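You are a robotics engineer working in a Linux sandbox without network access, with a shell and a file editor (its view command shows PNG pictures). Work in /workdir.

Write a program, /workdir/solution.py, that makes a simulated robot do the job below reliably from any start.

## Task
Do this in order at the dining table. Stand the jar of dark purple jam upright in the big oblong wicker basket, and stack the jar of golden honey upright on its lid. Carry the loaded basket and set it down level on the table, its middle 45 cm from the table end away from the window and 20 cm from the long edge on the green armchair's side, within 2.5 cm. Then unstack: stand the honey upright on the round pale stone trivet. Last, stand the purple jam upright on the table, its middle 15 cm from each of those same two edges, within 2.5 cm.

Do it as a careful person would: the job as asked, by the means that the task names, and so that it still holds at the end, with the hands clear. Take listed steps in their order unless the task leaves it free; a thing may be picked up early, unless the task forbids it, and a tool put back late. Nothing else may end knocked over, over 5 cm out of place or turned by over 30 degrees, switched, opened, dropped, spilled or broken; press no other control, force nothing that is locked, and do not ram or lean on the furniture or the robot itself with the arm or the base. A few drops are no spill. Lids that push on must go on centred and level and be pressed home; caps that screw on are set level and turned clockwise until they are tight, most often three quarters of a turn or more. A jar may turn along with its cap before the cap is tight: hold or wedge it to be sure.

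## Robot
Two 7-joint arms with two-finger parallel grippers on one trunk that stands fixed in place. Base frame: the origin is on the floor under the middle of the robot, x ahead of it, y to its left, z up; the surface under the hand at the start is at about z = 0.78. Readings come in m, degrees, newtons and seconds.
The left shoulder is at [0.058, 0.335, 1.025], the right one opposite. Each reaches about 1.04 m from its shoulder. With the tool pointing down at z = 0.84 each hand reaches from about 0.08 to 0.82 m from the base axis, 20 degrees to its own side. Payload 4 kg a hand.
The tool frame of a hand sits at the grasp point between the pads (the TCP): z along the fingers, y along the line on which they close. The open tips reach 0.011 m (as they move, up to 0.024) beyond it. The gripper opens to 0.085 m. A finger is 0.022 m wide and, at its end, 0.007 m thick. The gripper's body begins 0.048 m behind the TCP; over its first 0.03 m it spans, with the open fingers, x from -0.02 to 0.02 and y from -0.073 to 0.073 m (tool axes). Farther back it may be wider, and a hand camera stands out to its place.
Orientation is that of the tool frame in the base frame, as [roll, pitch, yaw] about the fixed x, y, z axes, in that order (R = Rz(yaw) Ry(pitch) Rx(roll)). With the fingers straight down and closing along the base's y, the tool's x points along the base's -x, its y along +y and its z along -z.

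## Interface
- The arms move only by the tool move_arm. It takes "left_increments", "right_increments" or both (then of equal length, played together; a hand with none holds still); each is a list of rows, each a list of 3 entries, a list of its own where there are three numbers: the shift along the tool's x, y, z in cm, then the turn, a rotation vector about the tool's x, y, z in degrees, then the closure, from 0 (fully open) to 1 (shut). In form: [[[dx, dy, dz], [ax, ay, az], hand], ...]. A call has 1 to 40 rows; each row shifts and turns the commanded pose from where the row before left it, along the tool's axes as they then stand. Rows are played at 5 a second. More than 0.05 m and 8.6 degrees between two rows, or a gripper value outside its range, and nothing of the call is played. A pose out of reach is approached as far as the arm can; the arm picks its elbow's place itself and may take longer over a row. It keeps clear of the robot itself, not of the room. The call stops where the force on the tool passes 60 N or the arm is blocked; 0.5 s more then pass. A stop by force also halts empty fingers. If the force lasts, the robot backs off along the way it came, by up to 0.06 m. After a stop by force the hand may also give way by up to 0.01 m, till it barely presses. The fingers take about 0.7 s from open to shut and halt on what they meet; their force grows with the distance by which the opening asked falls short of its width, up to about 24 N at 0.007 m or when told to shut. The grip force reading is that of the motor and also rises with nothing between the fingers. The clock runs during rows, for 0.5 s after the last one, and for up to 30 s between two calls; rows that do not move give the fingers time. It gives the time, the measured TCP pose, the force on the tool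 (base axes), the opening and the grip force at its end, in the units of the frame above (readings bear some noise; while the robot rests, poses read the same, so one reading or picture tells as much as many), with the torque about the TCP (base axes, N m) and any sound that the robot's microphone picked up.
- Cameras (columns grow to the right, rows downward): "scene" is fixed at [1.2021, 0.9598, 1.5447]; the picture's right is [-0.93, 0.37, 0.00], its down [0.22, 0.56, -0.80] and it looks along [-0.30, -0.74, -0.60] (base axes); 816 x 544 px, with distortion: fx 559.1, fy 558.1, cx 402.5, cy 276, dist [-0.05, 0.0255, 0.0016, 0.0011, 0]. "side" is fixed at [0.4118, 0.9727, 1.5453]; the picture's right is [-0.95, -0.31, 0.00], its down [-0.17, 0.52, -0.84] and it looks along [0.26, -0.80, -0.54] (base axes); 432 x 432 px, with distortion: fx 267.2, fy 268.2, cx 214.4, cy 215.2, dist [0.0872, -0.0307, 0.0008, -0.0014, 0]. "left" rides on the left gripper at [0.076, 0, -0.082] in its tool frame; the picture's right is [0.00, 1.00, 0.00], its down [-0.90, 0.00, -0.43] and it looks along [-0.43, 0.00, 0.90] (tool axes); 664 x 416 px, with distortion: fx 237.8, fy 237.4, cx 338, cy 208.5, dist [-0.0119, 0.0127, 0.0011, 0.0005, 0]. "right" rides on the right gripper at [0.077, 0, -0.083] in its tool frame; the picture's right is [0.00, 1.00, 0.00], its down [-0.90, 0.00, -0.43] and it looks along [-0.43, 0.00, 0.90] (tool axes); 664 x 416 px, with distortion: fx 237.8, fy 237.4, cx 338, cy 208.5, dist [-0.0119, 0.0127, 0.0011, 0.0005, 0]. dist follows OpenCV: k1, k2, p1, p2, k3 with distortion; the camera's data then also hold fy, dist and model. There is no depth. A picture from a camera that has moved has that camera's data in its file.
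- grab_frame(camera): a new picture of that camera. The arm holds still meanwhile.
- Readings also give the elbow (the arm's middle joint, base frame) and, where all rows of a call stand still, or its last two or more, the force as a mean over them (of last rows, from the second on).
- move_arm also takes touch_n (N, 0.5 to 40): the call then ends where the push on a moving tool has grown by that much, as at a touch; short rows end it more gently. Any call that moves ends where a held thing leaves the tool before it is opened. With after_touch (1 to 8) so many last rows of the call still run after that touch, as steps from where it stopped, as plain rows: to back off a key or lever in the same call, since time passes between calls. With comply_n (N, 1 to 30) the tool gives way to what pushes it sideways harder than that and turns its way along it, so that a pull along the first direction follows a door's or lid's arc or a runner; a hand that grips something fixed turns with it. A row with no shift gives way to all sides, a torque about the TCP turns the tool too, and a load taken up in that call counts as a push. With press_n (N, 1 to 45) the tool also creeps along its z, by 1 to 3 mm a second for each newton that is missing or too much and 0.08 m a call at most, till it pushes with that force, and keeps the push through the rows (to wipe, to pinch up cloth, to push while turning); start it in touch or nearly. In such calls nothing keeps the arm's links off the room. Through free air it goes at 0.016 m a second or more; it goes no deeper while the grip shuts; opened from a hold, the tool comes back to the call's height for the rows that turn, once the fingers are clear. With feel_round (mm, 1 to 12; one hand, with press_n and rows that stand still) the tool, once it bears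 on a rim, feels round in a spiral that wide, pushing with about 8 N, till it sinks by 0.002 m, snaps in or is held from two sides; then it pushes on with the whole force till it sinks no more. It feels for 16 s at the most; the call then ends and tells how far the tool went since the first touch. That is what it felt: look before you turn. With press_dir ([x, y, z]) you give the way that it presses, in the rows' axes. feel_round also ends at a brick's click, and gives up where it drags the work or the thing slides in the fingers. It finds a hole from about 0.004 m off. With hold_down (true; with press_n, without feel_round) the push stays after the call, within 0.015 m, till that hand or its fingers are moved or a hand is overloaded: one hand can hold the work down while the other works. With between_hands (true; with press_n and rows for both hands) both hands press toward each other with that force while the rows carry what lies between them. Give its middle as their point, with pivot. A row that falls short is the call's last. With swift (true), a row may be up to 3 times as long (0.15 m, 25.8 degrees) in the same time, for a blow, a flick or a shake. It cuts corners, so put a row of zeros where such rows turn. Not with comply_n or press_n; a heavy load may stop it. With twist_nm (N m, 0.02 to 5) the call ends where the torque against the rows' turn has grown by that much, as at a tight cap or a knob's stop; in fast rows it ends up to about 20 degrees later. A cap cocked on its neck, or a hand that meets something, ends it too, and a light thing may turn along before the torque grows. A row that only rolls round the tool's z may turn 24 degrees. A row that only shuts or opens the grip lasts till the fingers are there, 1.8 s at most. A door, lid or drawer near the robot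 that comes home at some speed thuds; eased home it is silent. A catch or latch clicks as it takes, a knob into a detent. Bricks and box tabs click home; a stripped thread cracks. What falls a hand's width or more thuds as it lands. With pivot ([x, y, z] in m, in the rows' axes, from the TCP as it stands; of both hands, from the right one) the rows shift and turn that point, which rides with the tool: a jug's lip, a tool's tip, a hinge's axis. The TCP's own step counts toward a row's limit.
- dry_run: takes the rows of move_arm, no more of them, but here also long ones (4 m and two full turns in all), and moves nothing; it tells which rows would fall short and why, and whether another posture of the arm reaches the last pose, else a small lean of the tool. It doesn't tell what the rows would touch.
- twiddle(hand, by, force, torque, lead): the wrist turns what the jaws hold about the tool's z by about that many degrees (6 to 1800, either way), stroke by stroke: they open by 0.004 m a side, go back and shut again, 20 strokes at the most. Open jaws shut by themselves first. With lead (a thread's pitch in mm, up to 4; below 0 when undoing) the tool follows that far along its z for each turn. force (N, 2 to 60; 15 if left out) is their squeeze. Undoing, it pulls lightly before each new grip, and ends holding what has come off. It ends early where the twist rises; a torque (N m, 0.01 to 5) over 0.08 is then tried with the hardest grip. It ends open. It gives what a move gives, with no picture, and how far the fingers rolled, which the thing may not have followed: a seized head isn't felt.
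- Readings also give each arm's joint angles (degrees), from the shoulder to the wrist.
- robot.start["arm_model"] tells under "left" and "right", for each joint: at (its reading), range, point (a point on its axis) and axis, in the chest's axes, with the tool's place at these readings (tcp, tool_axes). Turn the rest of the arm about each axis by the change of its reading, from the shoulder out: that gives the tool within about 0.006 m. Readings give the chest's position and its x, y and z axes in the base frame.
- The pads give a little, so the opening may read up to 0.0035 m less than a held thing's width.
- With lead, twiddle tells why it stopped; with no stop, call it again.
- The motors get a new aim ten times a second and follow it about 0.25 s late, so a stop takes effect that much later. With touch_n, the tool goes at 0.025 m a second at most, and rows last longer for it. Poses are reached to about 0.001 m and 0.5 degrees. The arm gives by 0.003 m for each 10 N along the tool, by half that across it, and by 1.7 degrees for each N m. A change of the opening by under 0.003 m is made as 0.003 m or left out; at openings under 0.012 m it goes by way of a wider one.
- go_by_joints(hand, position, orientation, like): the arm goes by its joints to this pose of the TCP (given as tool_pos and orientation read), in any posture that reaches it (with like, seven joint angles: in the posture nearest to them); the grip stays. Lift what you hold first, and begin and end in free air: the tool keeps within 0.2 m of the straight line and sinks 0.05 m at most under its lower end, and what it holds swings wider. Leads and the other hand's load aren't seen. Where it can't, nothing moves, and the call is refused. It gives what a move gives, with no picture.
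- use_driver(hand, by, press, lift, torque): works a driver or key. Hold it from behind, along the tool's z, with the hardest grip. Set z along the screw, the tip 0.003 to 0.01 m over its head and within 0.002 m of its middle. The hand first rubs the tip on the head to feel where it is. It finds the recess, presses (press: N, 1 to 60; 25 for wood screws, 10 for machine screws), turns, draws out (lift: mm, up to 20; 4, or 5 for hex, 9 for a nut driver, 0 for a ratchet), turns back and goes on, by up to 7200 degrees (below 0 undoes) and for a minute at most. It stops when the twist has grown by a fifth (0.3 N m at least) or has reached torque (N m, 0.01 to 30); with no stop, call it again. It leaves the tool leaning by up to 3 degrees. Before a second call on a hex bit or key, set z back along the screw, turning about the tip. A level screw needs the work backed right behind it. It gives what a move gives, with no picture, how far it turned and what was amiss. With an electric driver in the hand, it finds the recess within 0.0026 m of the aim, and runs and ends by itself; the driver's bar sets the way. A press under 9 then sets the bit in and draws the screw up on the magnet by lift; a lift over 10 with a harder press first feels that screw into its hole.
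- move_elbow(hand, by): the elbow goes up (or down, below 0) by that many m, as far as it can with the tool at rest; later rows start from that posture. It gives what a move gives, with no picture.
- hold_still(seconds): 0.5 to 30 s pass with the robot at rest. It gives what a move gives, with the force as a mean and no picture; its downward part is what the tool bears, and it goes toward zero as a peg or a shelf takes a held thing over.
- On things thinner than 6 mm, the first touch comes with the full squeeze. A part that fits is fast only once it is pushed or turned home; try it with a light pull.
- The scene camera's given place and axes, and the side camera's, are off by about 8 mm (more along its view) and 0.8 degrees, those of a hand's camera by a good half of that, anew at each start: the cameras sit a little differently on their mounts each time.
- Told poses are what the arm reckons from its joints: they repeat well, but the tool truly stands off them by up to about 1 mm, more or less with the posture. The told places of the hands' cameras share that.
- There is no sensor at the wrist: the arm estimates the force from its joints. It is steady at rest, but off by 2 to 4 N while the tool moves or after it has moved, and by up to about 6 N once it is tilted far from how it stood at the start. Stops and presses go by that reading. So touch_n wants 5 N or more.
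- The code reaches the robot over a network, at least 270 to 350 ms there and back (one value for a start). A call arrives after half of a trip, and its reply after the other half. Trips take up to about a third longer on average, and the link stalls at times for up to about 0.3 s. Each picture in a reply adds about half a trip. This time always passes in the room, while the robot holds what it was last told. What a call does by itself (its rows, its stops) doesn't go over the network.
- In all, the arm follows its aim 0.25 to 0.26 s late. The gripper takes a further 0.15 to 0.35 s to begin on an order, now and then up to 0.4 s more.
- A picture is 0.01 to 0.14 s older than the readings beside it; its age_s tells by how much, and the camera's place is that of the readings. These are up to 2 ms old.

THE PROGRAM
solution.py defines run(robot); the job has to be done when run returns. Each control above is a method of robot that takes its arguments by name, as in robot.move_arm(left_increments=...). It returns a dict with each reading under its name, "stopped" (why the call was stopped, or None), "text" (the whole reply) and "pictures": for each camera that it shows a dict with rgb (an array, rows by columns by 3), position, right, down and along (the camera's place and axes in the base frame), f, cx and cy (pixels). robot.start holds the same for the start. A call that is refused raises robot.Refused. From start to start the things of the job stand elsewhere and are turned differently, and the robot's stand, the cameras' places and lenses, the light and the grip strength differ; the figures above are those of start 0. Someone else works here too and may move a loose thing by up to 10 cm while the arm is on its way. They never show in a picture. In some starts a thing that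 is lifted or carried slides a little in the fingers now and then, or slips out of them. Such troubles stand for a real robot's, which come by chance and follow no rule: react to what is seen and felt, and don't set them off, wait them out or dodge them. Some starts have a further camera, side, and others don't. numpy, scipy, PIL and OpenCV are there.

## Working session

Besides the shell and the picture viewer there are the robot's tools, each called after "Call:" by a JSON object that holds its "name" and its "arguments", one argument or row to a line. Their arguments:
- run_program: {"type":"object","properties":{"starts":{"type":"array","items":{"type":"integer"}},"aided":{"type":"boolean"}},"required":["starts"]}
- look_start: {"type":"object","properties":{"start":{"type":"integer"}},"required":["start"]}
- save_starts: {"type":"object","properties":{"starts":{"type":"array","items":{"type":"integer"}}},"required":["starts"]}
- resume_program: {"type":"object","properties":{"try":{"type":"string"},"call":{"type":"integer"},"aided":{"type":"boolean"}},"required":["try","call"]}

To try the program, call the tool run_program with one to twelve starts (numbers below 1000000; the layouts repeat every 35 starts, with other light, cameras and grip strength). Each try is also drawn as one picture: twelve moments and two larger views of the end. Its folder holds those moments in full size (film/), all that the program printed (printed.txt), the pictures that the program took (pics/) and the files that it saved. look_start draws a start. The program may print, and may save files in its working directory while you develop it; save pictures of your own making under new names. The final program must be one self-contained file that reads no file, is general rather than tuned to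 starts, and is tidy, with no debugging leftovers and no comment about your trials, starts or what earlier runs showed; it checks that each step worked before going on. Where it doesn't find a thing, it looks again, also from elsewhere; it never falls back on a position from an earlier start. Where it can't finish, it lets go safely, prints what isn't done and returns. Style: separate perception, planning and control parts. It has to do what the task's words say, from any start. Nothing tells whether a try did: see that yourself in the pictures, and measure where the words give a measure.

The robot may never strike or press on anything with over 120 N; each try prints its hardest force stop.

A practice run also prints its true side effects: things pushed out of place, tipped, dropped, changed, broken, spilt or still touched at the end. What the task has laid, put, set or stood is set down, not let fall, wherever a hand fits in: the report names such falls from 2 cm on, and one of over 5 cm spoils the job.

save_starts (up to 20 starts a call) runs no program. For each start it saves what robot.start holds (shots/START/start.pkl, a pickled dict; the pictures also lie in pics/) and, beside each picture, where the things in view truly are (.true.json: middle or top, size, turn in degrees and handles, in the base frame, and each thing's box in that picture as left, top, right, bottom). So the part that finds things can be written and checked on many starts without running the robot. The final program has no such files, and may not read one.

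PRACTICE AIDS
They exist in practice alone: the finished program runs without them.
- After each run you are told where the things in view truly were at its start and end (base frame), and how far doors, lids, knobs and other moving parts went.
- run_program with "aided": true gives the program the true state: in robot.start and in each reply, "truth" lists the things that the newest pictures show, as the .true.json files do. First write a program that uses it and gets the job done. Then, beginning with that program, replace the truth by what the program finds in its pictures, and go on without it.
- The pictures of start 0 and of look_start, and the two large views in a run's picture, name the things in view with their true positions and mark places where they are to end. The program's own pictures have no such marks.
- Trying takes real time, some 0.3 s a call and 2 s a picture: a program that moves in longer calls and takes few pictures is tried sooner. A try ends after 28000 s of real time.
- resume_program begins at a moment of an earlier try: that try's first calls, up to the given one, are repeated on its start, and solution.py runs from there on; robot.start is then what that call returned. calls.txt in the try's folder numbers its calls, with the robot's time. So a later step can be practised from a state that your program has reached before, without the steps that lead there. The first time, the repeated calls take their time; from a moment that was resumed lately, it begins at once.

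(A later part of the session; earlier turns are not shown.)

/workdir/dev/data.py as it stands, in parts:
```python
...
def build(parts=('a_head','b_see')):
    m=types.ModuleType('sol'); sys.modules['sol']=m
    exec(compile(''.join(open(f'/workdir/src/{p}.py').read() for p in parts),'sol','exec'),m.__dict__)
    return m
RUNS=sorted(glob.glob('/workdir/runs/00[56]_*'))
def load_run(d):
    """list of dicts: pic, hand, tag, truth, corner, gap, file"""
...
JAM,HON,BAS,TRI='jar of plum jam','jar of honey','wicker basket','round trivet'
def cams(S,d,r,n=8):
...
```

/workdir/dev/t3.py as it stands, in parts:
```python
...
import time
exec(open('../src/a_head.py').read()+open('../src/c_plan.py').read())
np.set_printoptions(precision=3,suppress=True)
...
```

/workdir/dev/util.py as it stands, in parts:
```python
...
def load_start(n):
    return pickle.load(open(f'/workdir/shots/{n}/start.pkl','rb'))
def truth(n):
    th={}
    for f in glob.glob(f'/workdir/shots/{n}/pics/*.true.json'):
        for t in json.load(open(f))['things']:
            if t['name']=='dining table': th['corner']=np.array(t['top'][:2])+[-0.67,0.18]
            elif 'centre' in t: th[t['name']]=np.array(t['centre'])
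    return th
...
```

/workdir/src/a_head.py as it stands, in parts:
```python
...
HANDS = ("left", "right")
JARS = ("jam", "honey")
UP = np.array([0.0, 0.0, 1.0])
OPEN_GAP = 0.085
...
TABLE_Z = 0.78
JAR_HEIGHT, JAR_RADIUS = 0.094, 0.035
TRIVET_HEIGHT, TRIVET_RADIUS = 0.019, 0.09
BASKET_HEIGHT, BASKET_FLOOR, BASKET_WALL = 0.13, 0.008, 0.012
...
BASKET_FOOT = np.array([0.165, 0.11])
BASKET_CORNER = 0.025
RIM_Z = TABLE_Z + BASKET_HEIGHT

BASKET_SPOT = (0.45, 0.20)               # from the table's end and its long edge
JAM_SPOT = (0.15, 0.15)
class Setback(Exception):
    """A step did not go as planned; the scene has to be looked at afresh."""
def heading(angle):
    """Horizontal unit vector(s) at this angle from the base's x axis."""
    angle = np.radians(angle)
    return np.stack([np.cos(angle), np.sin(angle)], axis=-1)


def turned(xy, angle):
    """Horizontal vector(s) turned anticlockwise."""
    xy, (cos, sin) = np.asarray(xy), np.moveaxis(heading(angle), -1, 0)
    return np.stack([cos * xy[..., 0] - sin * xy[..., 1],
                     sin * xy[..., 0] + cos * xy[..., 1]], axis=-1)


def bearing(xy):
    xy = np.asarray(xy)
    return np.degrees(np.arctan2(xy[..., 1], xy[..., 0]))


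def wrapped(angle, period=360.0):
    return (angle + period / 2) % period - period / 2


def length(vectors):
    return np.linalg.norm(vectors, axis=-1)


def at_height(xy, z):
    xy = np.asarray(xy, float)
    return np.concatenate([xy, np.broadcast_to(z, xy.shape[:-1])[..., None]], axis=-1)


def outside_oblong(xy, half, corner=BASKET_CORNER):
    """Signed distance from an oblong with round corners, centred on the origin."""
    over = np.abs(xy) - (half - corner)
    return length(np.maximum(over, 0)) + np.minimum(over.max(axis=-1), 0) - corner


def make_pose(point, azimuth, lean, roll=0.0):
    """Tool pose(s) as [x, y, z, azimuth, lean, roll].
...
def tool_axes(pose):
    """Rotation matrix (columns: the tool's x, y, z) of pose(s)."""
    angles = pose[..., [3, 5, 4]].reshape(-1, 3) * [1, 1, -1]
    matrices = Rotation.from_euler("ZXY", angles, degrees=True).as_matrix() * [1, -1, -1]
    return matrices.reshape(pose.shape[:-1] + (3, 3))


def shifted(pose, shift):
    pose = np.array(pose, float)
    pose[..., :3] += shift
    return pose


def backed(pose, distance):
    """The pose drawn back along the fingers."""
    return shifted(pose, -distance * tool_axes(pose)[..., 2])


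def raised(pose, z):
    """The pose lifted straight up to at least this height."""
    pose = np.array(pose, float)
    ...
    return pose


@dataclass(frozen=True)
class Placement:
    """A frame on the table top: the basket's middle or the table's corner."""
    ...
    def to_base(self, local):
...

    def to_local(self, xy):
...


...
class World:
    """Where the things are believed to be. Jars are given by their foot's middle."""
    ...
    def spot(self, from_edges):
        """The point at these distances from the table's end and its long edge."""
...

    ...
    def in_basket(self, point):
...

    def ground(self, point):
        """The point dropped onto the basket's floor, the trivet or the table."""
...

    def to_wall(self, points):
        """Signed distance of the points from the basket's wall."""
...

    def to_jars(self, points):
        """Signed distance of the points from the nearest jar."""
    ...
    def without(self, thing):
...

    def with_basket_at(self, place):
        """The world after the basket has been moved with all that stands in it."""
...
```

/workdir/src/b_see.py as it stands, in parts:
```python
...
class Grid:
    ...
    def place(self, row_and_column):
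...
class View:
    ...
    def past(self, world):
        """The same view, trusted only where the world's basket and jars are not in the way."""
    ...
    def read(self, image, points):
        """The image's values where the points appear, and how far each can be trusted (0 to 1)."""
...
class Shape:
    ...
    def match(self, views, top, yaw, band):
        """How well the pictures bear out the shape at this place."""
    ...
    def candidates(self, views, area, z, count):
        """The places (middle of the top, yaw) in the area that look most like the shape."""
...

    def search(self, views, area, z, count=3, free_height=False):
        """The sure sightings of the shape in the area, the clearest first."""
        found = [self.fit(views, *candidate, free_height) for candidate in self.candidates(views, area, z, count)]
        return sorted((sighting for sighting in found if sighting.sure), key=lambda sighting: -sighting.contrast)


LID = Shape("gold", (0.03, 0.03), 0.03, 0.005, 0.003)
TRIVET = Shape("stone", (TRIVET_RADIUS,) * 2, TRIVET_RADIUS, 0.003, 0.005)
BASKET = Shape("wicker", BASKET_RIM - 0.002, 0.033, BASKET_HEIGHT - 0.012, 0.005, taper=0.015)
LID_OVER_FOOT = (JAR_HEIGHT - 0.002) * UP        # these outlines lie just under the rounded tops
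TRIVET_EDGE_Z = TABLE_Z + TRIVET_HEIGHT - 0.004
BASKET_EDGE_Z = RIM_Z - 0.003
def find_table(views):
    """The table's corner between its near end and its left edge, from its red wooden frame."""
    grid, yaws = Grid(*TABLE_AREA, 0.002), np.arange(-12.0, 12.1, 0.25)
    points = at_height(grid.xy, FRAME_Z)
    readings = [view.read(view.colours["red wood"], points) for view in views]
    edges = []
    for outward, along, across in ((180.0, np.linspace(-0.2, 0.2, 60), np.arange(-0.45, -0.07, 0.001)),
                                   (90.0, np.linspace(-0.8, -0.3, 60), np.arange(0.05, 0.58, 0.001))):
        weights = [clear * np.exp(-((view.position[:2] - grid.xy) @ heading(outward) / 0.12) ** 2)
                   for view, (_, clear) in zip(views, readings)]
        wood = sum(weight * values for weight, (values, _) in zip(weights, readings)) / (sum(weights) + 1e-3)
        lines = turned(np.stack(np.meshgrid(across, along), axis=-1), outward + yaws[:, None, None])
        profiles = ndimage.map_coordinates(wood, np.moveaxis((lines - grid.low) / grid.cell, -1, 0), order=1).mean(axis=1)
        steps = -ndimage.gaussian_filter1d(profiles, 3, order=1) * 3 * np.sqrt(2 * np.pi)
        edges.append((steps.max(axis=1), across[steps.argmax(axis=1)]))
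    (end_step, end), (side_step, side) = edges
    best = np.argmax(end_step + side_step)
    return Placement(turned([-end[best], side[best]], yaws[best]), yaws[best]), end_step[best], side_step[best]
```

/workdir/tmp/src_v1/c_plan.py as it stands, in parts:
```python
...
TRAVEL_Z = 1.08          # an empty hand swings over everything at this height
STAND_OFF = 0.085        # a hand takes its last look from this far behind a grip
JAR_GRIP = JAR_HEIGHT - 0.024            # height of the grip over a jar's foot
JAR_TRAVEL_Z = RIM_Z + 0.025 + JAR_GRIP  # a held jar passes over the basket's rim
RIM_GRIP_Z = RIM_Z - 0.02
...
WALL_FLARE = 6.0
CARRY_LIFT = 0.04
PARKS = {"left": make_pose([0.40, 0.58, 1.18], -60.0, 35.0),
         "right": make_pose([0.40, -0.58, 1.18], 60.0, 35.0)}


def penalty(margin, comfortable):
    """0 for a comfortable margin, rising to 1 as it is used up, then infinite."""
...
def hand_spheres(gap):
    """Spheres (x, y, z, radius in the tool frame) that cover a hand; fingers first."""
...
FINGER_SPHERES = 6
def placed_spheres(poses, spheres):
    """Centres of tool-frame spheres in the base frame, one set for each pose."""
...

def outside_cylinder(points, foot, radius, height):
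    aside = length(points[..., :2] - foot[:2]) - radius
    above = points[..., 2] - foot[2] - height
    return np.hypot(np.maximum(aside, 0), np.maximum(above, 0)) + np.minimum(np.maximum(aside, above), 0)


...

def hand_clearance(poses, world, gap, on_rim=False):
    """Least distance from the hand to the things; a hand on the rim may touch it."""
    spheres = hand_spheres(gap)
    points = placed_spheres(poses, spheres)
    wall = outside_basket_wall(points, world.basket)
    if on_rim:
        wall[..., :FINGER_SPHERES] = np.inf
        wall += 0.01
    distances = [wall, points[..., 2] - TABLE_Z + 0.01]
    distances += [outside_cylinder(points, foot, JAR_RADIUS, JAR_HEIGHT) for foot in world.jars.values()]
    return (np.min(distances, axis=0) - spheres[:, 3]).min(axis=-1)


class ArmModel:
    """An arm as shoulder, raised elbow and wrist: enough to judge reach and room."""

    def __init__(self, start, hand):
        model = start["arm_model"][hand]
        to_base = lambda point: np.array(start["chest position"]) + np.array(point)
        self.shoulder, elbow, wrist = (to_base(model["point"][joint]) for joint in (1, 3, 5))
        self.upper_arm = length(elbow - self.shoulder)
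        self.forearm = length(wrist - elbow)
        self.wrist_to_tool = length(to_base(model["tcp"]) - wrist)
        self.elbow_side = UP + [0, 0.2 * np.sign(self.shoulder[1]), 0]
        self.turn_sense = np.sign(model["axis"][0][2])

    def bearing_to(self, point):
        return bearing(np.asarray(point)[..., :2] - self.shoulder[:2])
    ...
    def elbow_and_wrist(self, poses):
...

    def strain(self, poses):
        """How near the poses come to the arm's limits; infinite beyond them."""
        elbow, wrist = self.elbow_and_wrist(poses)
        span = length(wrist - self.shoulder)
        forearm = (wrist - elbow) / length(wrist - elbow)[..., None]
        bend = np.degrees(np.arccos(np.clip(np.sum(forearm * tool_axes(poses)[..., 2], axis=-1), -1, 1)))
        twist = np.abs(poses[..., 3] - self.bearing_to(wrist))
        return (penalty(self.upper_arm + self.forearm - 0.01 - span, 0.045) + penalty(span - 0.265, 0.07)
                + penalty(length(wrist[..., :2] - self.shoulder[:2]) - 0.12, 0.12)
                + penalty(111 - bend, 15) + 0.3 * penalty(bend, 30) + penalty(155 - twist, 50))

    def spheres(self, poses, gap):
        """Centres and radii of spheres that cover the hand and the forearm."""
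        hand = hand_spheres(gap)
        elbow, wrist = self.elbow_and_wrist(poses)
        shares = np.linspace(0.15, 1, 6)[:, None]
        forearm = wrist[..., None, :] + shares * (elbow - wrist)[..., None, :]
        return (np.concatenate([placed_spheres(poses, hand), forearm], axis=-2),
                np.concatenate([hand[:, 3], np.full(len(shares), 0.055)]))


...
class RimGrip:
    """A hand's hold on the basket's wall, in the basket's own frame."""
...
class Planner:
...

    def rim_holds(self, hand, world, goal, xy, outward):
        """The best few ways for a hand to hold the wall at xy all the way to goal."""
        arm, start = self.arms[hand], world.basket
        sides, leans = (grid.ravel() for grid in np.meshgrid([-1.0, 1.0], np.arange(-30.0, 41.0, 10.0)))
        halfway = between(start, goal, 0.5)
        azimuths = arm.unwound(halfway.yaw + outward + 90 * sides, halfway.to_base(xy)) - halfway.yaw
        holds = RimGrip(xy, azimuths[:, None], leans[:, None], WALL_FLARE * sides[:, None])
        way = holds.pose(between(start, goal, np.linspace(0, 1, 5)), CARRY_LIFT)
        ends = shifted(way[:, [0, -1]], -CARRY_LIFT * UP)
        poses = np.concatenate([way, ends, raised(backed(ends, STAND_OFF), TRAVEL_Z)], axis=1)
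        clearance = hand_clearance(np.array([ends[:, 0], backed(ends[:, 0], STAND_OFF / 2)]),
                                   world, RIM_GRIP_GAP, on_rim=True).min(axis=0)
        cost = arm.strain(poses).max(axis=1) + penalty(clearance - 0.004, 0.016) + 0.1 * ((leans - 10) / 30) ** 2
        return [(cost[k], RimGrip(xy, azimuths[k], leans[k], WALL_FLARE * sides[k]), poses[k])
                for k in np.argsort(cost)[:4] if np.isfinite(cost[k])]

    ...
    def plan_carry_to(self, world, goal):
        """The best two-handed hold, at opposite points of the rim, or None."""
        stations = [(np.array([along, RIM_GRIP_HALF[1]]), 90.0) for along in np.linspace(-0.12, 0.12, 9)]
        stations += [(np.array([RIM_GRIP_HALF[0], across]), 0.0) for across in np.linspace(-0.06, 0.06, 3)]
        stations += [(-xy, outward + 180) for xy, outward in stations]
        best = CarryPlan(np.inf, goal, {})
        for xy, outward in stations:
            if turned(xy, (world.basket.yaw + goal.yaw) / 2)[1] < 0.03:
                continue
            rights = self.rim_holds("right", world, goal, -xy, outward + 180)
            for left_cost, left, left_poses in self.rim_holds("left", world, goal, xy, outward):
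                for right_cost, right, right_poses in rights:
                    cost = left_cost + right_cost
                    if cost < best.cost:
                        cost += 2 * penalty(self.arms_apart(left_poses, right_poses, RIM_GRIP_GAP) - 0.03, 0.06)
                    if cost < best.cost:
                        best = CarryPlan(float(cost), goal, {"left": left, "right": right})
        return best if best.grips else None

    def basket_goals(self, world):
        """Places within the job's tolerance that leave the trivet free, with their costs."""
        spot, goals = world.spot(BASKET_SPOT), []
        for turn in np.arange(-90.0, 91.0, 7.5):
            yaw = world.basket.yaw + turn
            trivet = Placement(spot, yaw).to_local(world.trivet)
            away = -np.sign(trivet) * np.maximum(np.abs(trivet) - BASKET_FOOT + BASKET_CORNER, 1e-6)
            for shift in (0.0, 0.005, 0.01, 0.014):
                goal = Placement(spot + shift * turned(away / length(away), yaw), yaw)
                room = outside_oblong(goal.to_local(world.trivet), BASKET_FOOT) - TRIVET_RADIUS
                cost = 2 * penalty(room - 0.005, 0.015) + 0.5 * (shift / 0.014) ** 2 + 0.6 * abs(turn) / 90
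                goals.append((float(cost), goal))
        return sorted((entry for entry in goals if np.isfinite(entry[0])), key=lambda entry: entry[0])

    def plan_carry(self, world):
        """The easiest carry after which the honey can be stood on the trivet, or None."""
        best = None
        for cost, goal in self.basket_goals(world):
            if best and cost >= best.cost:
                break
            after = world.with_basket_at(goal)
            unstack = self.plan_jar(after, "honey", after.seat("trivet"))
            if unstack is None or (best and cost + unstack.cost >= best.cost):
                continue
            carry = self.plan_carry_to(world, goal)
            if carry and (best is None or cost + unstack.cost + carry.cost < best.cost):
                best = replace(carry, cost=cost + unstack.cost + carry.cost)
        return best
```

```bash
cd /workdir/src; cat >> b_see.py <<'EOF'


def clearest(sightings, name):
    if not sightings:
        raise Setback(f"the {name} is not in sight")
    return sightings[0]


def glow(views, world, jar):
    """How much more red than blue a jar's contents look from the side: high for honey."""
    foot, samples = world.jars[jar], []
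    for view in views:
        to_camera = view.position - foot
        if length(to_camera[:2]) > 0.42 * to_camera[2]:
            angles, heights = np.meshgrid(np.linspace(-40, 40, 15), np.linspace(0.035, 0.07, 12))
            glass = foot + at_height(JAR_RADIUS * heading(bearing(to_camera) + angles), heights)
            values, clear = view.past(world.without(jar)).read(np.sum(view.hue - view.camera.white, axis=2), glass)
            samples.extend(values[clear > 0.99])
    return np.median(samples) if len(samples) > 60 else np.nan


def name_jars(views, world, feet, earlier):
    """Tell the two jars apart: by where they stood earlier or, at first, by their contents."""
    namings = [replace(world, jars=dict(zip(JARS, order))) for order in (feet, feet[::-1])]
    if earlier:
        return min(namings, key=lambda naming: sum(min(length(naming.jars[jar] - earlier.jars[jar]), 0.12) for jar in JARS))
    lead = glow(views, namings[0], "honey") - glow(views, namings[0], "jam")
    if not abs(lead) > 0.15:
        raise Setback("the jam cannot be told from the honey")
    return namings[0] if lead > 0 else namings[1]


def find_all(views, earlier):
    """The whole scene, from views taken high over the table; earlier is what was known, or None."""
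    table = earlier.table if earlier else find_table(views)
    area = (table.xy + [0.03, -0.8], table.xy + [0.95, 0.0])
    basket = clearest(BASKET.search(views, area, BASKET_EDGE_Z), "basket")
    world = World(table, Placement(basket.top[:2], wrapped(basket.yaw, 180)))
    past_basket = [view.past(world) for view in views]
    lids = LID.search(past_basket, area, TABLE_Z + JAR_HEIGHT + 0.005, 4, free_height=True)
    feet = [lid.top - LID_OVER_FOOT for lid in lids[:2]]
    if len(feet) < 2:
        top = clearest(LID.search(past_basket, area, TABLE_Z + 2 * JAR_HEIGHT + 0.005, free_height=True), "second jar").top
        feet = [top - LID_OVER_FOOT - JAR_HEIGHT * UP, top - LID_OVER_FOOT]
    world = name_jars(views, world, feet, earlier)
    world.trivet = clearest(TRIVET.search([view.past(world) for view in views], area, TRIVET_EDGE_Z), "trivet").top[:2]
    return world


def around(point, reach=0.13):
    return point[:2] - reach, point[:2] + reach


def refind_jar(views, world, jar):
    """The foot of a jar that may have been slid some way."""
    others, top = world.without(jar), world.jars[jar] + LID_OVER_FOOT
    lids = [lid for lid in LID.search([view.past(others) for view in views], around(top), top[2])
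            if others.to_jars(lid.top) > 0.02]
    return clearest(sorted(lids, key=lambda lid: length(lid.top - top)), f"{jar} jar").top - LID_OVER_FOOT


def refind(shape, views, top, yaw, name):
    """A big thing's place; a close view shows only part of it, so only clear evidence moves it."""
    known = shape.match(views, top, yaw, 2 * shape.band)
    for found in shape.search(views, around(top), top[2]):
        turn = wrapped(found.yaw - yaw, 180)
        moved = length(found.top - top) > 0.008 or abs(turn) > 3
        if moved and shape.match(views, found.top, found.yaw, 2 * shape.band).contrast > known.contrast + 0.05:
            return Placement(found.top[:2], yaw + turn)
    if known.seen > 0.2 and known.contrast < 0.25:
        raise Setback(f"the {name} is not where it was")
    return Placement(top[:2], yaw)
EOF
python - <<'EOF'
b=open('/workdir/src/b_see.py').read()
b=b.replace('''    return Placement(turned([-end[best], side[best]], yaws[best]), yaws[best]), end_step[best], side_step[best]
''','''    if min(end_step[best], side_step[best]) < 0.15:
        raise Setback("the table's edges are not in sight")
    return Placement(turned([-end[best], side[best]], yaws[best]), yaws[best])
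''')
open('/workdir/src/b_see.py','w').write(b)
EOF
cat > /workdir/dev/q2.py <<'EOF'
from data import *
import collections,time
S=build(); E=collections.defaultdict(list)
rng=np.random.default_rng(0)
def tw(e):
    T=e['truth']
    return S.World(None,S.Placement(np.array(T[BAS][:2]),T[BAS][3]),np.array(T[TRI][:2]),{'jam':np.array(T[JAM][:3])-[0,0,.047],'honey':np.array(T[HON][:3])-[0,0,.047]})
for d in RUNS:
    r=load_run(d); C=cams(S,d,r)
    def test(tag,es,name,sh,z,i):
        w=tw(es[-1]); t=np.array(es[-1]['truth'][name]); V=[view(S,e,C).past(w.without('basket') if name==BAS else w) for e in es]
        line=''
        for mag in (0.003,0.003,0.03,0.06,0.09,0.09):
            g=t[:2]+mag*S.heading(rng.uniform(0,360)); y=0 if sh.round else t[3]+rng.normal(0,mag*60)
            try:
                p=S.refind(sh,V,S.at_height(g,z),y,'x'); err=np.linalg.norm(p.xy-t[:2])*1000
                res='kept' if np.allclose(p.xy,g) else 'good' if err<6 else 'BAD'
            except S.Setback: res='setback'; err=0
            E[tag,mag].append(res)
            if res=='BAD' or (mag<0.01 and res!='kept'): print(d[-8:],tag,i,mag,res,round(err))
    n=0
    for i,e in enumerate(r):
        if e['tag'] in('rim','rim after') and r[i-1]['tag']==e['tag']: test(e['tag'],r[i-1:i+1],BAS,S.BASKET,S.BASKET_EDGE_Z,i)
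        if e['tag']=='peek':
            n+=1
            if n<=2: test('peek basket',[e],BAS,S.BASKET,S.BASKET_EDGE_Z,i)
            if n==3: test('peek trivet',[e],TRI,S.TRIVET,S.TRIVET_EDGE_Z,i)
        if e['tag']=='after' and n==3: test('after trivet',[e],TRI,S.TRIVET,S.TRIVET_EDGE_Z,i)
        if e['tag']=='after' and n==1: test('after basket',[e],BAS,S.BASKET,S.BASKET_EDGE_Z,i)
for k,a in E.items(): print(k,dict(collections.Counter(a)))
EOF
cat > /workdir/dev/q3.py <<'EOF'
from data import *
import time
S=build()
for d in RUNS:
    r=load_run(d); C=cams(S,d,r); V=[view(S,e,C) for e in r[:8]]; T=r[7]['truth']; t=time.time()
    try: w=S.find_all(V,None)
    except S.Setback as e: print(d,e); continue
    f=lambda a:(a*1000).round(1)
    print(d[-8:],f(w.table.xy-r[0]['corner']),f(w.basket.xy-T[BAS][:2]),round(w.basket.yaw,1),f(w.trivet-T[TRI][:2]),f(w.jars['jam']+[0,0,.047]-T[JAM][:3]),f(w.jars['honey']+[0,0,.047]-T[HON][:3]),'%.2f %.2f'%(S.glow(V,w,'jam'),S.glow(V,w,'honey')),round(time.time()-t,1),flush=True)
EOF
cd /workdir/dev; (python q2.py > ../tmp/q2.txt 2>&1 &) ; python q3.py; sleep 120; cat ../tmp/q2.txt
```

```text
5_start1 [-0.  1.] [-1.5 -0.7] 0.3 [-0.6  0.6] [-0.4  0.8 -0. ] [-0.2 -0.1  1.4] -0.07 0.96 7.0
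_start21 [-1.  0.] [-2.4 -0.8] -0.1 [-2.   0.2] [-1.  -0.3 -0. ] [-0.8  0.6 -0.2] -0.27 0.31 7.0
_start23 [ 1. -2.] [-2.2 -2.9] -0.1 [ 2.  -0.7] [ 1.1 -1.  -0.4] [ 0.5 -0.9  0.6] -0.02 0.41 6.7
_start10 [-1. -2.] [-1.6 -0.8] 0.1 [-1.5  0.7] [-0.3  0.2 -0.7] [-2.   1.6  0.5] -0.15 0.64 6.7
_start14 [ 1. -1.] [-0.9 -0.7] 0.1 [-0.4 -0.1] [-0.8  0.6 -0.5] [-1.1  0.8  1.2] 0.02 0.35 6.8
6_start2 [-0. -2.] [-1.4 -0.5] -0.1 [-3.2 -2.1] [-0.6 -1.4 -0. ] [-1.  -1.2  0.5] -0.01 0.37 7.1
_start20 [1. 1.] [-1.5 -0.6] 0.1 [-1.6 -0.4] [0.5 0.4 1.6] [0.8 0.9 1.4] 0.06 0.39 6.4
_start23 [ 1. -2.] [-2.  -2.8] 0.0 [ 2.2 -0.6] [ 1.2 -1.1 -0.3] [ 0.6 -0.7  0.3] -0.02 0.40 6.2
6_start3 [-1.1 -1.2] [-0.7 -1.6] 0.3 [-0.9  0.2] [-0.4  0.4 -0.3] [ 0.5 -0.4  2.3] -0.10 0.55 5.9
6_start4 [-0. -3.] [-2.6 -1.3] 0.1 [-1.  -1.9] [ 0.7 -1.5  0.3] [-0.1 -1.4  0.6] -0.15 0.41 6.1
6_start5 [ 1. -2.] [-1.  -1.3] 0.1 [ 1.3 -3.8] [-0.  -1.5  0.3] [-0.6 -2.2  0.1] -0.13 0.30 6.0
6_start6 [-1.3 -2.2] [-1.2 -0.3] -0.1 [-2.3  0. ] [-0.2 -0.1  0.1] [-0.5 -0.2  1. ] -0.19 0.47 5.5
6_start7 [ 1. -3.] [-1.4 -1.2] -0.0 [-1.1 -1.1] [ 0.6 -1.5  1.3] [ 0.5 -1.7  0.5] 0.04 0.37 5.7
6_start8 [ 1. -3.] [-0.6 -1.4] 0.1 [-1.4 -1.7] [ 0.4 -0.7 -1.7] [ 0.2 -1.9  1.2] -0.21 0.79 6.1
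6_start9 [-1.6 -4.6] [ 0.9 -1.1] 0.1 [ 0.7 -0.1] [-0.1  2.   2.8] [1.3 0.6 1.2] 0.10 0.53 5.5
('peek basket', 0.003) {'kept': 58}
('peek basket', 0.03) {'setback': 5, 'good': 24}
('peek basket', 0.06) {'setback': 5, 'good': 24}
('peek basket', 0.09) {'setback': 9, 'good': 48, 'kept': 1}
('after basket', 0.003) {'kept': 30}
('after basket', 0.03) {'setback': 11, 'kept': 2, 'good': 2}
('after basket', 0.06) {'kept': 7, 'setback': 6, 'good': 2}
('after basket', 0.09) {'setback': 16, 'kept': 9, 'good': 5}
('rim', 0.003) {'kept': 28}
('rim', 0.03) {'good': 13, 'setback': 1}
('rim', 0.06) {'setback': 1, 'good': 12, 'kept': 1}
('rim', 0.09) {'setback': 4, 'good': 24}
('rim after', 0.003) {'kept': 26}
('rim after', 0.03) {'good': 12, 'setback': 1}
('rim after', 0.06) {'good': 12, 'setback': 1}
('rim after', 0.09) {'good': 24, 'setback': 2}
('peek trivet', 0.003) {'kept': 24}
('peek trivet', 0.03) {'good': 12}
('peek trivet', 0.06) {'good': 12}
('peek trivet', 0.09) {'good': 24}
('after trivet', 0.003) {'kept': 20}
('after trivet', 0.03) {'good': 10}
('after trivet', 0.06) {'good': 10}
('after trivet', 0.09) {'good': 20}
```

```bash
cd /workdir/src; python - <<'EOF'
b=open('b_see.py').read()
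old=b[b.index('def name_jars'):b.index('def around')]
new='''def name_jars(views, world, feet, earlier):
    """Tell two jars apart: by where they stood earlier or, failing that, by their contents."""
    one, other = (replace(world, jars=dict(zip(JARS, order))) for order in (feet, feet[::-1]))
    if earlier:
        strays = [sum(min(length(naming.jars[jar] - earlier.jars[jar]), 0.12) for jar in JARS) for naming in (one, other)]
        if abs(strays[0] - strays[1]) > 0.08:
            return one if strays[0] < strays[1] else other
    lead = glow(views, one, "honey") - glow(views, one, "jam")
    if not abs(lead) > 0.15:
        raise Setback("the jam cannot be told from the honey")
    return one if lead > 0 else other


def find_all(views, earlier):
    """The whole scene, from views taken high over the table; earlier is what was known, or None."""
    table = earlier.table if earlier else find_table(views)
    area = (table.xy + [0.03, -0.8], table.xy + [0.95, 0.0])
    basket = clearest(BASKET.search(views, area, BASKET_EDGE_Z), "basket")
    world = World(table, Placement(basket.top[:2], wrapped(basket.yaw, 180)))

    def feet_at(z):
        lids = LID.search([view.past(world) for view in views], area, z + LID_OVER_FOOT[2], 4, free_height=True)
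        return [lid.top - LID_OVER_FOOT for lid in lids]

    feet = feet_at(TABLE_Z + BASKET_FLOOR)
    stacked = len(feet) < 2
    if stacked:
        upper = clearest(feet_at(TABLE_Z + BASKET_FLOOR + JAR_HEIGHT), "second jar")
        world.jars = {"jam": upper - JAR_HEIGHT * UP, "honey": upper}
    else:
        world = name_jars(views, world, feet[:2], earlier)
    world.trivet = clearest(TRIVET.search([view.past(world) for view in views], area, TRIVET_EDGE_Z), "trivet").top[:2]
    world.jars = {jar: world.ground(foot) for jar, foot in world.jars.items()}
    if stacked:
        world.jars["honey"] = world.seat("jam")
    return world


'''
b=b.replace(old,new)
old=b[b.index('    def search(self'):b.index('LID = Shape')]
new='''    def search(self, views, area, z, count=3, free_height=False):
        """The distinct, sure sightings of the shape in the area, the clearest first."""
        fits = [self.fit(views, *candidate, free_height) for candidate in self.candidates(views, area, z, count)]
        found = []
        for fit in sorted(fits, key=lambda fit: -fit.contrast):
            if fit.sure and abs(fit.top[2] - z) < 0.025 and all(length(fit.top - other.top) > self.corner for other in found):
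                found.append(fit)
        return found


'''
b=b.replace(old,new)
b+='''

def held_foot(view, foot):
    """The foot of the jar in the hand, which may have slid in the fingers."""
    lid = LID.fit([view], foot + LID_OVER_FOOT, free_height=True)
    return lid.top - LID_OVER_FOOT if lid.contrast > 0.6 else foot


'''
open('b_see.py','w').write(b)

c=open('c_plan.py').read()
old=c[c.index('def outside_cylinder'):c.index('class ArmModel')]
new='''def hand_clearance(poses, world, gap, on_rim=False):
    """Least distance from the hand to the things; a hand on the rim may touch it."""
    spheres = hand_spheres(gap)
    points = placed_spheres(poses, spheres)
    wall = world.to_wall(points)
    if on_rim:
        wall[..., :FINGER_SPHERES] = np.inf
        wall += 0.01
    distances = [wall, world.to_jars(points), points[..., 2] - TABLE_Z + 0.01]
    return (np.min(distances, axis=0) - spheres[:, 3]).min(axis=-1)


'''
c=c.replace(old,new)
c=c.replace('''    """An arm as shoulder, raised elbow and wrist: enough to judge reach and room."""

''','''    """An arm as shoulder, raised elbow and wrist: enough to judge reach, load and room."""

    MASSES = (2.03, 1.98, 1.06)      # kg, lumped at the elbow, the wrist and the tool
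    SHOULDER_HOLDS = 3.57            # kg m

''')
c=c.replace('''        self.turn_sense = np.sign(model["axis"][0][2])
''','''        self.turn_sense = np.sign(model["axis"][0][2])
        self.missed = []             # poses that the real arm turned out not to reach
''')
old=c[c.index('    def strain(self'):c.index('    def spheres(self')]
new='''    def strain(self, poses, load):
        """How near the poses come to the arm's limits with this load (kg); infinite beyond them."""
        elbow, wrist = self.elbow_and_wrist(poses)
        span = length(wrist - self.shoulder)
        forearm = (wrist - elbow) / length(wrist - elbow)[..., None]
        bend = np.degrees(np.arccos(np.clip(np.sum(forearm * tool_axes(poses)[..., 2], axis=-1), -1, 1)))
        twist = np.abs(poses[..., 3] - self.bearing_to(wrist))
        masses = zip(np.add(self.MASSES, [0, 0, load]), (elbow, wrist, poses))
        moment = length(sum(mass * (point[..., :2] - self.shoulder[:2]) for mass, point in masses))
        misses = sum(length((poses - miss) / [0.08, 0.08, 0.08, 25, 15, 15]) < 1 for miss in self.missed)
        return (penalty(self.upper_arm + self.forearm - 0.01 - span, 0.045) + penalty(span - 0.265, 0.07)
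                + penalty(length(wrist[..., :2] - self.shoulder[:2]) - 0.12, 0.12)
                + penalty(111 - bend, 15) + 0.3 * penalty(bend, 30) + penalty(155 - twist, 50)
                + 2 * penalty(self.SHOULDER_HOLDS - moment, 0.25) + 3 * misses)

'''
c=c.replace(old,new)
old=c[c.index('@dataclass\nclass JarPlan'):c.index('    def rim_holds(')]
new='''def over(grip):
    """The pose over a grip on a jar at which the jar clears the basket's rim."""
    return raised(shifted(grip, 0.02 * UP), JAR_TRAVEL_Z)


def peek_pose(place):
    """A pose from which the camera sees a jar's seat past the jar in the hand."""
    back = 0.03 + 0.0026 * np.maximum(place[..., 4:5], 0)
    return raised(shifted(place, at_height(-back * heading(place[..., 3]), 0.04)), JAR_TRAVEL_Z)


def between(start, goal, share):
    """The basket's place(s) part of the way from start to goal."""
    share = np.asarray(share)
    return Placement(start.xy + share[..., None] * (goal.xy - start.xy),
                     start.yaw + share * (goal.yaw - start.yaw))


@dataclass
class JarPlan:
    """How one hand moves a jar: its grip poses at the pick and at the seat."""
    cost: float
    jar: str
    hand: str
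    pick: np.ndarray
    place: np.ndarray

    def grips(self, world):
        return {self.hand: make_pose(world.jars[self.jar] + JAR_GRIP * UP, *self.pick[3:])}

    def routes(self, world):
        pick = self.grips(world)[self.hand]
        return {self.hand: [pick, over(pick), peek_pose(self.place), over(self.place), self.place]}


@dataclass
class RimHold:
    """A hand's hold on the basket's wall, in the basket's own frame."""
    xy: np.ndarray
    azimuth: float
    lean: float
    roll: float

    def pose(self, basket, lift=0.0):
        return make_pose(at_height(basket.to_base(self.xy), RIM_GRIP_Z + lift),
                         basket.yaw + self.azimuth, self.lean, self.roll)


@dataclass
class CarryPlan:
    """Where the basket goes, and each hand's hold on it."""
    cost: float
    goal: Placement
    holds: dict

    def grips(self, world):
        return {hand: hold.pose(world.basket) for hand, hold in self.holds.items()}

    def routes(self, world):
        way = between(world.basket, self.goal, np.linspace(0, 1, 7))
        return {hand: [hold.pose(world.basket), *hold.pose(way, CARRY_LIFT), hold.pose(self.goal)]
                for hand, hold in self.holds.items()}


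def room_to_trivet(basket, trivet):
    return outside_oblong(basket.to_local(trivet), BASKET_FOOT) - TRIVET_RADIUS


def off_trivet(basket, trivet, distance):
    """The basket's place shifted straight away from the trivet."""
    local = basket.to_local(trivet)
    away = -np.sign(local) * np.maximum(np.abs(local) - BASKET_FOOT + BASKET_CORNER, 1e-6)
    return Placement(basket.to_base(distance * away / length(away)), basket.yaw)


class Planner:
    """Chooses hands, grips and the basket's final turn by reach and clearance."""

    LEANS = np.arange(0.0, 61.0, 5.0)
    AZIMUTHS = np.arange(-140.0, 141.0, 10.0)

    def __init__(self, start):
        self.arms = {hand: ArmModel(start, hand) for hand in HANDS}

    def jar_grips(self, hand, world, foot, leans, placing):
        """For each lean, the best grip on a jar that stands at foot, and its cost."""
        arm = self.arms[hand]
        grips = make_pose(foot + JAR_GRIP * UP, arm.bearing_to(foot) + self.AZIMUTHS, leans[:, None])
        near = backed(grips, STAND_OFF)
        passed = [grips, near, raised(near, TRAVEL_Z), over(grips)] + [peek_pose(grips)] * placing
        touchy = [grips, backed(grips, STAND_OFF / 3), backed(grips, STAND_OFF * 2 / 3), near,
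                  (grips + over(grips)) / 2]
        clearance = hand_clearance(np.array(touchy), world, OPEN_GAP).min(axis=0)
        cost = (arm.strain(np.array(passed), JAR_MASS).max(axis=0) + 2 * penalty(clearance - 0.002, 0.025)
                + 0.3 * (self.AZIMUTHS / 90) ** 2)
        return grips[np.arange(len(leans)), cost.argmin(axis=1)], cost.min(axis=1)

    def jar_places(self, hand, world, support, leans):
        """For each lean, the best grip pose that stands a jar on the support, and its cost."""
        seat = world.seat(support)
        nearer = at_height(-heading(self.arms[hand].bearing_to(seat)), 0.0)
        offsets = np.linspace(0, TRIVET_LEEWAY, 4) if support == "trivet" else np.zeros(1)
        places, costs = zip(*(self.jar_grips(hand, world, seat + offset * nearer, leans, True) for offset in offsets))
        costs = costs + (offsets[:, None] / TRIVET_LEEWAY) ** 2
        return np.array(places)[costs.argmin(axis=0), np.arange(len(leans))], costs.min(axis=0)

    def plan_jar(self, world, jar, support):
        """The easiest way to move the jar upright onto the support, or None."""
        others, plans = world.without(jar), []
        for hand in HANDS:
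            picks, pick_cost = self.jar_grips(hand, others, world.jars[jar], self.LEANS, False)
            places, place_cost = self.jar_places(hand, others, support, self.LEANS)
            cost = pick_cost + place_cost + 0.2 * ((self.LEANS - 20) / 25) ** 2
            best = cost.argmin()
            plans.append(JarPlan(cost[best], jar, hand, picks[best], places[best]))
        plan = min(plans, key=lambda plan: plan.cost)
        return plan if np.isfinite(plan.cost) else None

    def plan_place(self, world, plan, support):
        """The grip pose that stands a jar, held as planned, on the support as it now is; or None."""
        places, cost = self.jar_places(plan.hand, world.without(plan.jar), support, plan.pick[4:5])
        return places[0] if np.isfinite(cost[0]) else None

'''
c=c.replace(old,new)
c=c.replace('RimGrip(','RimHold(')
c=c.replace('arm.strain(poses).max(axis=1)','arm.strain(poses, LOADED_BASKET_MASS / 2).max(axis=1)')
c=c.replace('return best if best.grips else None','return best if best.holds else None')
old=c[c.index('    def basket_goals('):]
new='''    def basket_goals(self, world):
        """Places within the job's tolerance that leave the trivet free, with their costs, cheapest first."""
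        goals = []
        for turn in np.arange(-90.0, 91.0, 7.5):
            exact = Placement(world.spot(BASKET_SPOT), world.basket.yaw + turn)
            for shift in np.linspace(0, BASKET_LEEWAY, 5):
                goal = off_trivet(exact, world.trivet, shift)
                cost = (2 * penalty(room_to_trivet(goal, world.trivet) - 0.003, 0.017)
                        + 2 * (shift / BASKET_LEEWAY) ** 3 + 0.6 * abs(turn) / 90)
                goals.append((float(cost), goal))
        return sorted((entry for entry in goals if np.isfinite(entry[0])), key=lambda entry: entry[0])

    def unstacking_cost(self, world):
        if not world.in_basket(world.jars["honey"]):
            return 0.0
        plan = self.plan_jar(world, "honey", "trivet")
        return plan.cost if plan else np.inf

    def plan_carry(self, world):
        """The easiest carry after which the honey can be stood on the trivet, or None."""
        best = CarryPlan(np.inf, world.basket, {})
        for cost, goal in self.basket_goals(world):
            if cost < best.cost:
                cost += self.unstacking_cost(world.with_basket_at(goal))
            carry = self.plan_carry_to(world, goal) if cost < best.cost else None
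            if carry and cost + carry.cost < best.cost:
                best = replace(carry, cost=cost + carry.cost)
        return best if best.holds else None


'''
c=c.replace(old,new)
c=c.replace('''CARRY_LIFT = 0.04
''','''CARRY_LIFT = 0.04
BASKET_LEEWAY = 0.016    # the basket may be set this far off its spot to leave the trivet free
TRIVET_LEEWAY = 0.033    # the honey may stand this far off the trivet's middle to spare the arm
''')
open('c_plan.py','w').write(c)
a=open('a_head.py').read()
a=a.replace('''RIM_Z = TABLE_Z + BASKET_HEIGHT
''','''RIM_Z = TABLE_Z + BASKET_HEIGHT
JAR_MASS, LOADED_BASKET_MASS = 0.55, 1.74        # kg
''')
open('a_head.py','w').write(a)
EOF
cat > ../dev/t4.py <<'EOF'
from util import *
import time,sys
from data import build
S=build(('a_head','c_plan')); globals().update({k:v for k,v in S.__dict__.items() if k[0]!='_'})
np.set_printoptions(precision=3,suppress=True)
def mom(P,h,pose,load):
    a=P.arms[h]; e,w=a.elbow_and_wrist(pose); return length(2.03*(e-a.shoulder)[:2]+1.98*(w-a.shoulder)[:2]+(1.06+load)*(pose[:3]-a.shoulder)[:2])
def f(p): return 'None' if p is None else f'{p.hand[0]} {p.cost:.2f} l{p.pick[4]:.0f} az{p.pick[3]:.0f}>{p.place[3]:.0f}'
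for n in range(25):
    s=load_start(n); t=truth(n); P=Planner(s)
    w=World(Placement(t['corner'],0.),Placement(t['wicker basket'][:2],0.),t['round trivet'][:2],{'jam':at_height(t['jar of plum jam'][:2],.78),'honey':at_height(t['jar of honey'][:2],.78)})
    t0=time.time()
    a=P.plan_jar(w,'jam','basket'); w.jars['jam']=w.seat('basket')
    b=P.plan_jar(w,'honey','jam'); w.jars['honey']=w.seat('jam')
    c=P.plan_carry(w)
    if c is None: print(n,f(a),'|',f(b),'| NO CARRY',len(P.basket_goals(w))); continue
    mc=max(mom(P,h,p,.87) for h,r in c.routes(w).items() for p in r)
    w=w.with_basket_at(c.goal)
    d=P.plan_jar(w,'honey','trivet'); w.jars['honey']=w.seat('trivet')
    e=P.plan_jar(w,'jam','table')
    print(n,f(a),'|',f(b),'| carry %.2f yaw %.0f sh %.3f room %.3f m%.2f'%(c.cost,c.goal.yaw,length(c.goal.xy-w.spot(BASKET_SPOT)),room_to_trivet(c.goal,w.trivet),mc),c.holds['left'].xy,'|',f(d),'off %.3f m%.2f'%(length(d.place[:2]-w.trivet),mom(P,d.hand,d.place,.55)),'|',f(e),'%.1fs'%(time.time()-t0),flush=True)
EOF
cd ../dev; python t4.py
```

```text
0 r 0.00 l20 az52>24 | l 0.00 l20 az-12>-40 | carry 4.71 yaw 52 sh 0.008 room 0.039 m3.24 [0.12  0.117] | r 4.02 l60 az16>44 off 0.033 m3.57 | r 0.03 l25 az36>37 9.6s
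1 r 0.01 l15 az49>13 | l 0.03 l30 az-20>-47 | carry 0.59 yaw 0 sh 0.000 room 0.065 m3.22 [-0.06   0.117] | r 0.58 l50 az18>6 off 0.011 m3.38 | r 0.02 l20 az38>51 8.8s
2 l 0.01 l20 az-3>-40 | l 0.05 l15 az-42>-40 | carry 1.47 yaw 45 sh 0.004 room 0.089 m3.24 [0.06  0.117] | l 1.10 l50 az4>-9 off 0.011 m3.45 | r 0.03 l25 az41>44 13.6s
3 r 0.03 l10 az62>14 | l 0.00 l20 az-25>-58 | carry 1.33 yaw -68 sh 0.004 room 0.027 m3.19 [-0.06   0.117] | l 0.75 l40 az-6>-28 off 0.000 m3.41 | r 0.02 l20 az35>39 4.2s
4 r 0.03 l15 az66>35 | l 0.01 l15 az-7>-51 | carry 1.56 yaw 52 sh 0.008 room 0.024 m3.15 [0.172 0.   ] | l 0.92 l35 az-7>2 off 0.000 m3.38 | r 0.03 l25 az42>44 4.5s
5 l 0.01 l15 az-11>-54 | l 0.02 l15 az-50>-54 | carry 2.58 yaw -75 sh 0.004 room 0.062 m3.19 [-0.09   0.117] | l 1.76 l50 az-2>-39 off 0.022 m3.48 | r 0.01 l20 az38>51 16.9s
6 l 0.08 l5 az-22>-64 | l 0.00 l20 az-12>-64 | carry 1.78 yaw -68 sh 0.004 room 0.049 m3.16 [-0.06   0.117] | l 1.17 l45 az-2>-27 off 0.011 m3.46 | r 0.01 l20 az38>52 13.3s
7 l 0.03 l15 az-34>-56 | l 0.01 l20 az-10>-56 | carry 0.55 yaw 45 sh 0.000 room 0.043 m3.19 [0.172 0.   ] | r 0.16 l40 az31>24 off 0.000 m3.34 | r 0.03 l25 az41>44 3.0s
8 r 0.01 l15 az62>23 | l 0.00 l20 az-7>-47 | carry 1.02 yaw 45 sh 0.004 room 0.018 m3.10 [0.12  0.117] | r 0.51 l50 az21>47 off 0.000 m3.36 | r 0.03 l25 az41>44 2.8s
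9 l 0.01 l15 az-2>-45 | l 0.01 l15 az-26>-45 | carry 0.85 yaw 38 sh 0.004 room 0.020 m3.00 [0.12  0.117] | r 0.56 l50 az21>46 off 0.011 m3.37 | r 0.03 l25 az41>44 3.1s
10 l 0.02 l15 az-7>-53 | l 0.00 l20 az-2>-53 | carry 2.08 yaw 60 sh 0.008 room 0.008 m3.18 [ 0.172 -0.06 ] | l 0.44 l25 az-16>-19 off 0.011 m3.25 | r 0.03 l25 az42>44 1.1s
11 l 0.02 l15 az-4>-53 | l 0.01 l15 az-32>-53 | carry 1.61 yaw 52 sh 0.004 room 0.082 m3.30 [0.172 0.   ] | l 1.08 l45 az3>-9 off 0.011 m3.46 | r 0.03 l25 az41>44 14.2s
12 l 0.02 l15 az-20>-59 | l 0.01 l25 az-11>-59 | carry 0.61 yaw 45 sh 0.004 room 0.025 m3.16 [0.172 0.   ] | r 0.13 l35 az41>35 off 0.000 m3.31 | r 0.03 l25 az41>44 2.4s
13 r 0.03 l20 az60>28 | l 0.05 l25 az-17>-36 | carry 0.75 yaw 0 sh 0.000 room 0.065 m3.07 [0.03  0.117] | r 0.75 l60 az21>9 off 0.011 m3.37 | r 0.03 l25 az41>44 9.6s
14 l 0.02 l15 az-1>-50 | l 0.00 l20 az-8>-50 | carry 7.82 yaw 90 sh 0.012 room 0.080 m3.51 [0.172 0.06 ] | l 4.77 l45 az0>-28 off 0.033 m3.56 | r 0.03 l25 az36>37 16.9s
15 l 0.03 l15 az-47>-38 | l 0.00 l20 az-11>-38 | carry 1.19 yaw 0 sh 0.000 room 0.065 m3.11 [0.09  0.117] | r 1.18 l60 az24>22 off 0.011 m3.43 | r 0.06 l30 az44>46 12.2s
16 r 0.04 l20 az24>12 | l 0.00 l20 az-17>-42 | carry 1.77 yaw 38 sh 0.004 room 0.063 m3.27 [0.12  0.117] | l 1.48 l50 az3>1 off 0.011 m3.50 | r 0.03 l25 az41>44 13.7s
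17 l 0.00 l20 az-2>-46 | l 0.01 l25 az-13>-46 | carry 0.74 yaw 0 sh 0.000 room 0.065 m3.07 [0.03  0.117] | r 0.74 l55 az21>9 off 0.011 m3.39 | r 0.03 l25 az41>44 9.1s
18 r 0.02 l20 az57>11 | l 0.02 l20 az-45>-47 | carry 3.24 yaw 45 sh 0.004 room 0.031 m3.19 [0.172 0.06 ] | r 2.76 l60 az19>45 off 0.033 m3.51 | r 0.07 l30 az39>40 7.3s
19 r 0.03 l15 az58>36 | l 0.00 l20 az-17>-49 | carry 2.01 yaw 82 sh 0.004 room 0.016 m3.04 [ 0.172 -0.06 ] | l 0.86 l25 az-17>-12 off 0.011 m3.33 | r 0.03 l25 az41>44 4.4s
20 l 0.01 l20 az-22>-44 | l 0.00 l20 az-10>-54 | carry 3.64 yaw 68 sh 0.012 room 0.015 m3.11 [0.172 0.   ] | l 1.87 l35 az-10>-19 off 0.022 m3.42 | r 0.03 l25 az37>37 3.4s
21 l 0.04 l10 az-47>-62 | l 0.02 l15 az8>-62 | carry 3.03 yaw 68 sh 0.012 room 0.006 m3.18 [ 0.172 -0.06 ] | l 0.35 l25 az-16>-18 off 0.011 m3.22 | r 0.03 l25 az42>44 0.7s
22 l 0.01 l15 az-12>-52 | r 0.01 l15 az53>37 | carry 0.48 yaw 45 sh 0.000 room 0.034 m3.18 [0.172 0.   ] | l 0.10 l35 az8>2 off 0.000 m3.27 | r 0.06 l30 az44>46 2.0s
23 l 0.03 l15 az12>-44 | l 0.02 l15 az-42>-44 | carry 6.42 yaw -68 sh 0.008 room 0.048 m3.25 [-0.12   0.117] | l 4.93 l50 az4>-34 off 0.033 m3.56 | l 0.09 l10 az-16>9 18.6s
24 l 0.07 l15 az-74>-54 | l 0.00 l20 az-24>-54 | carry 1.70 yaw -68 sh 0.008 room 0.027 m3.14 [-0.06   0.117] | l 0.79 l40 az3>-34 off 0.000 m3.42 | r 0.03 l25 az51>44 6.9s
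```

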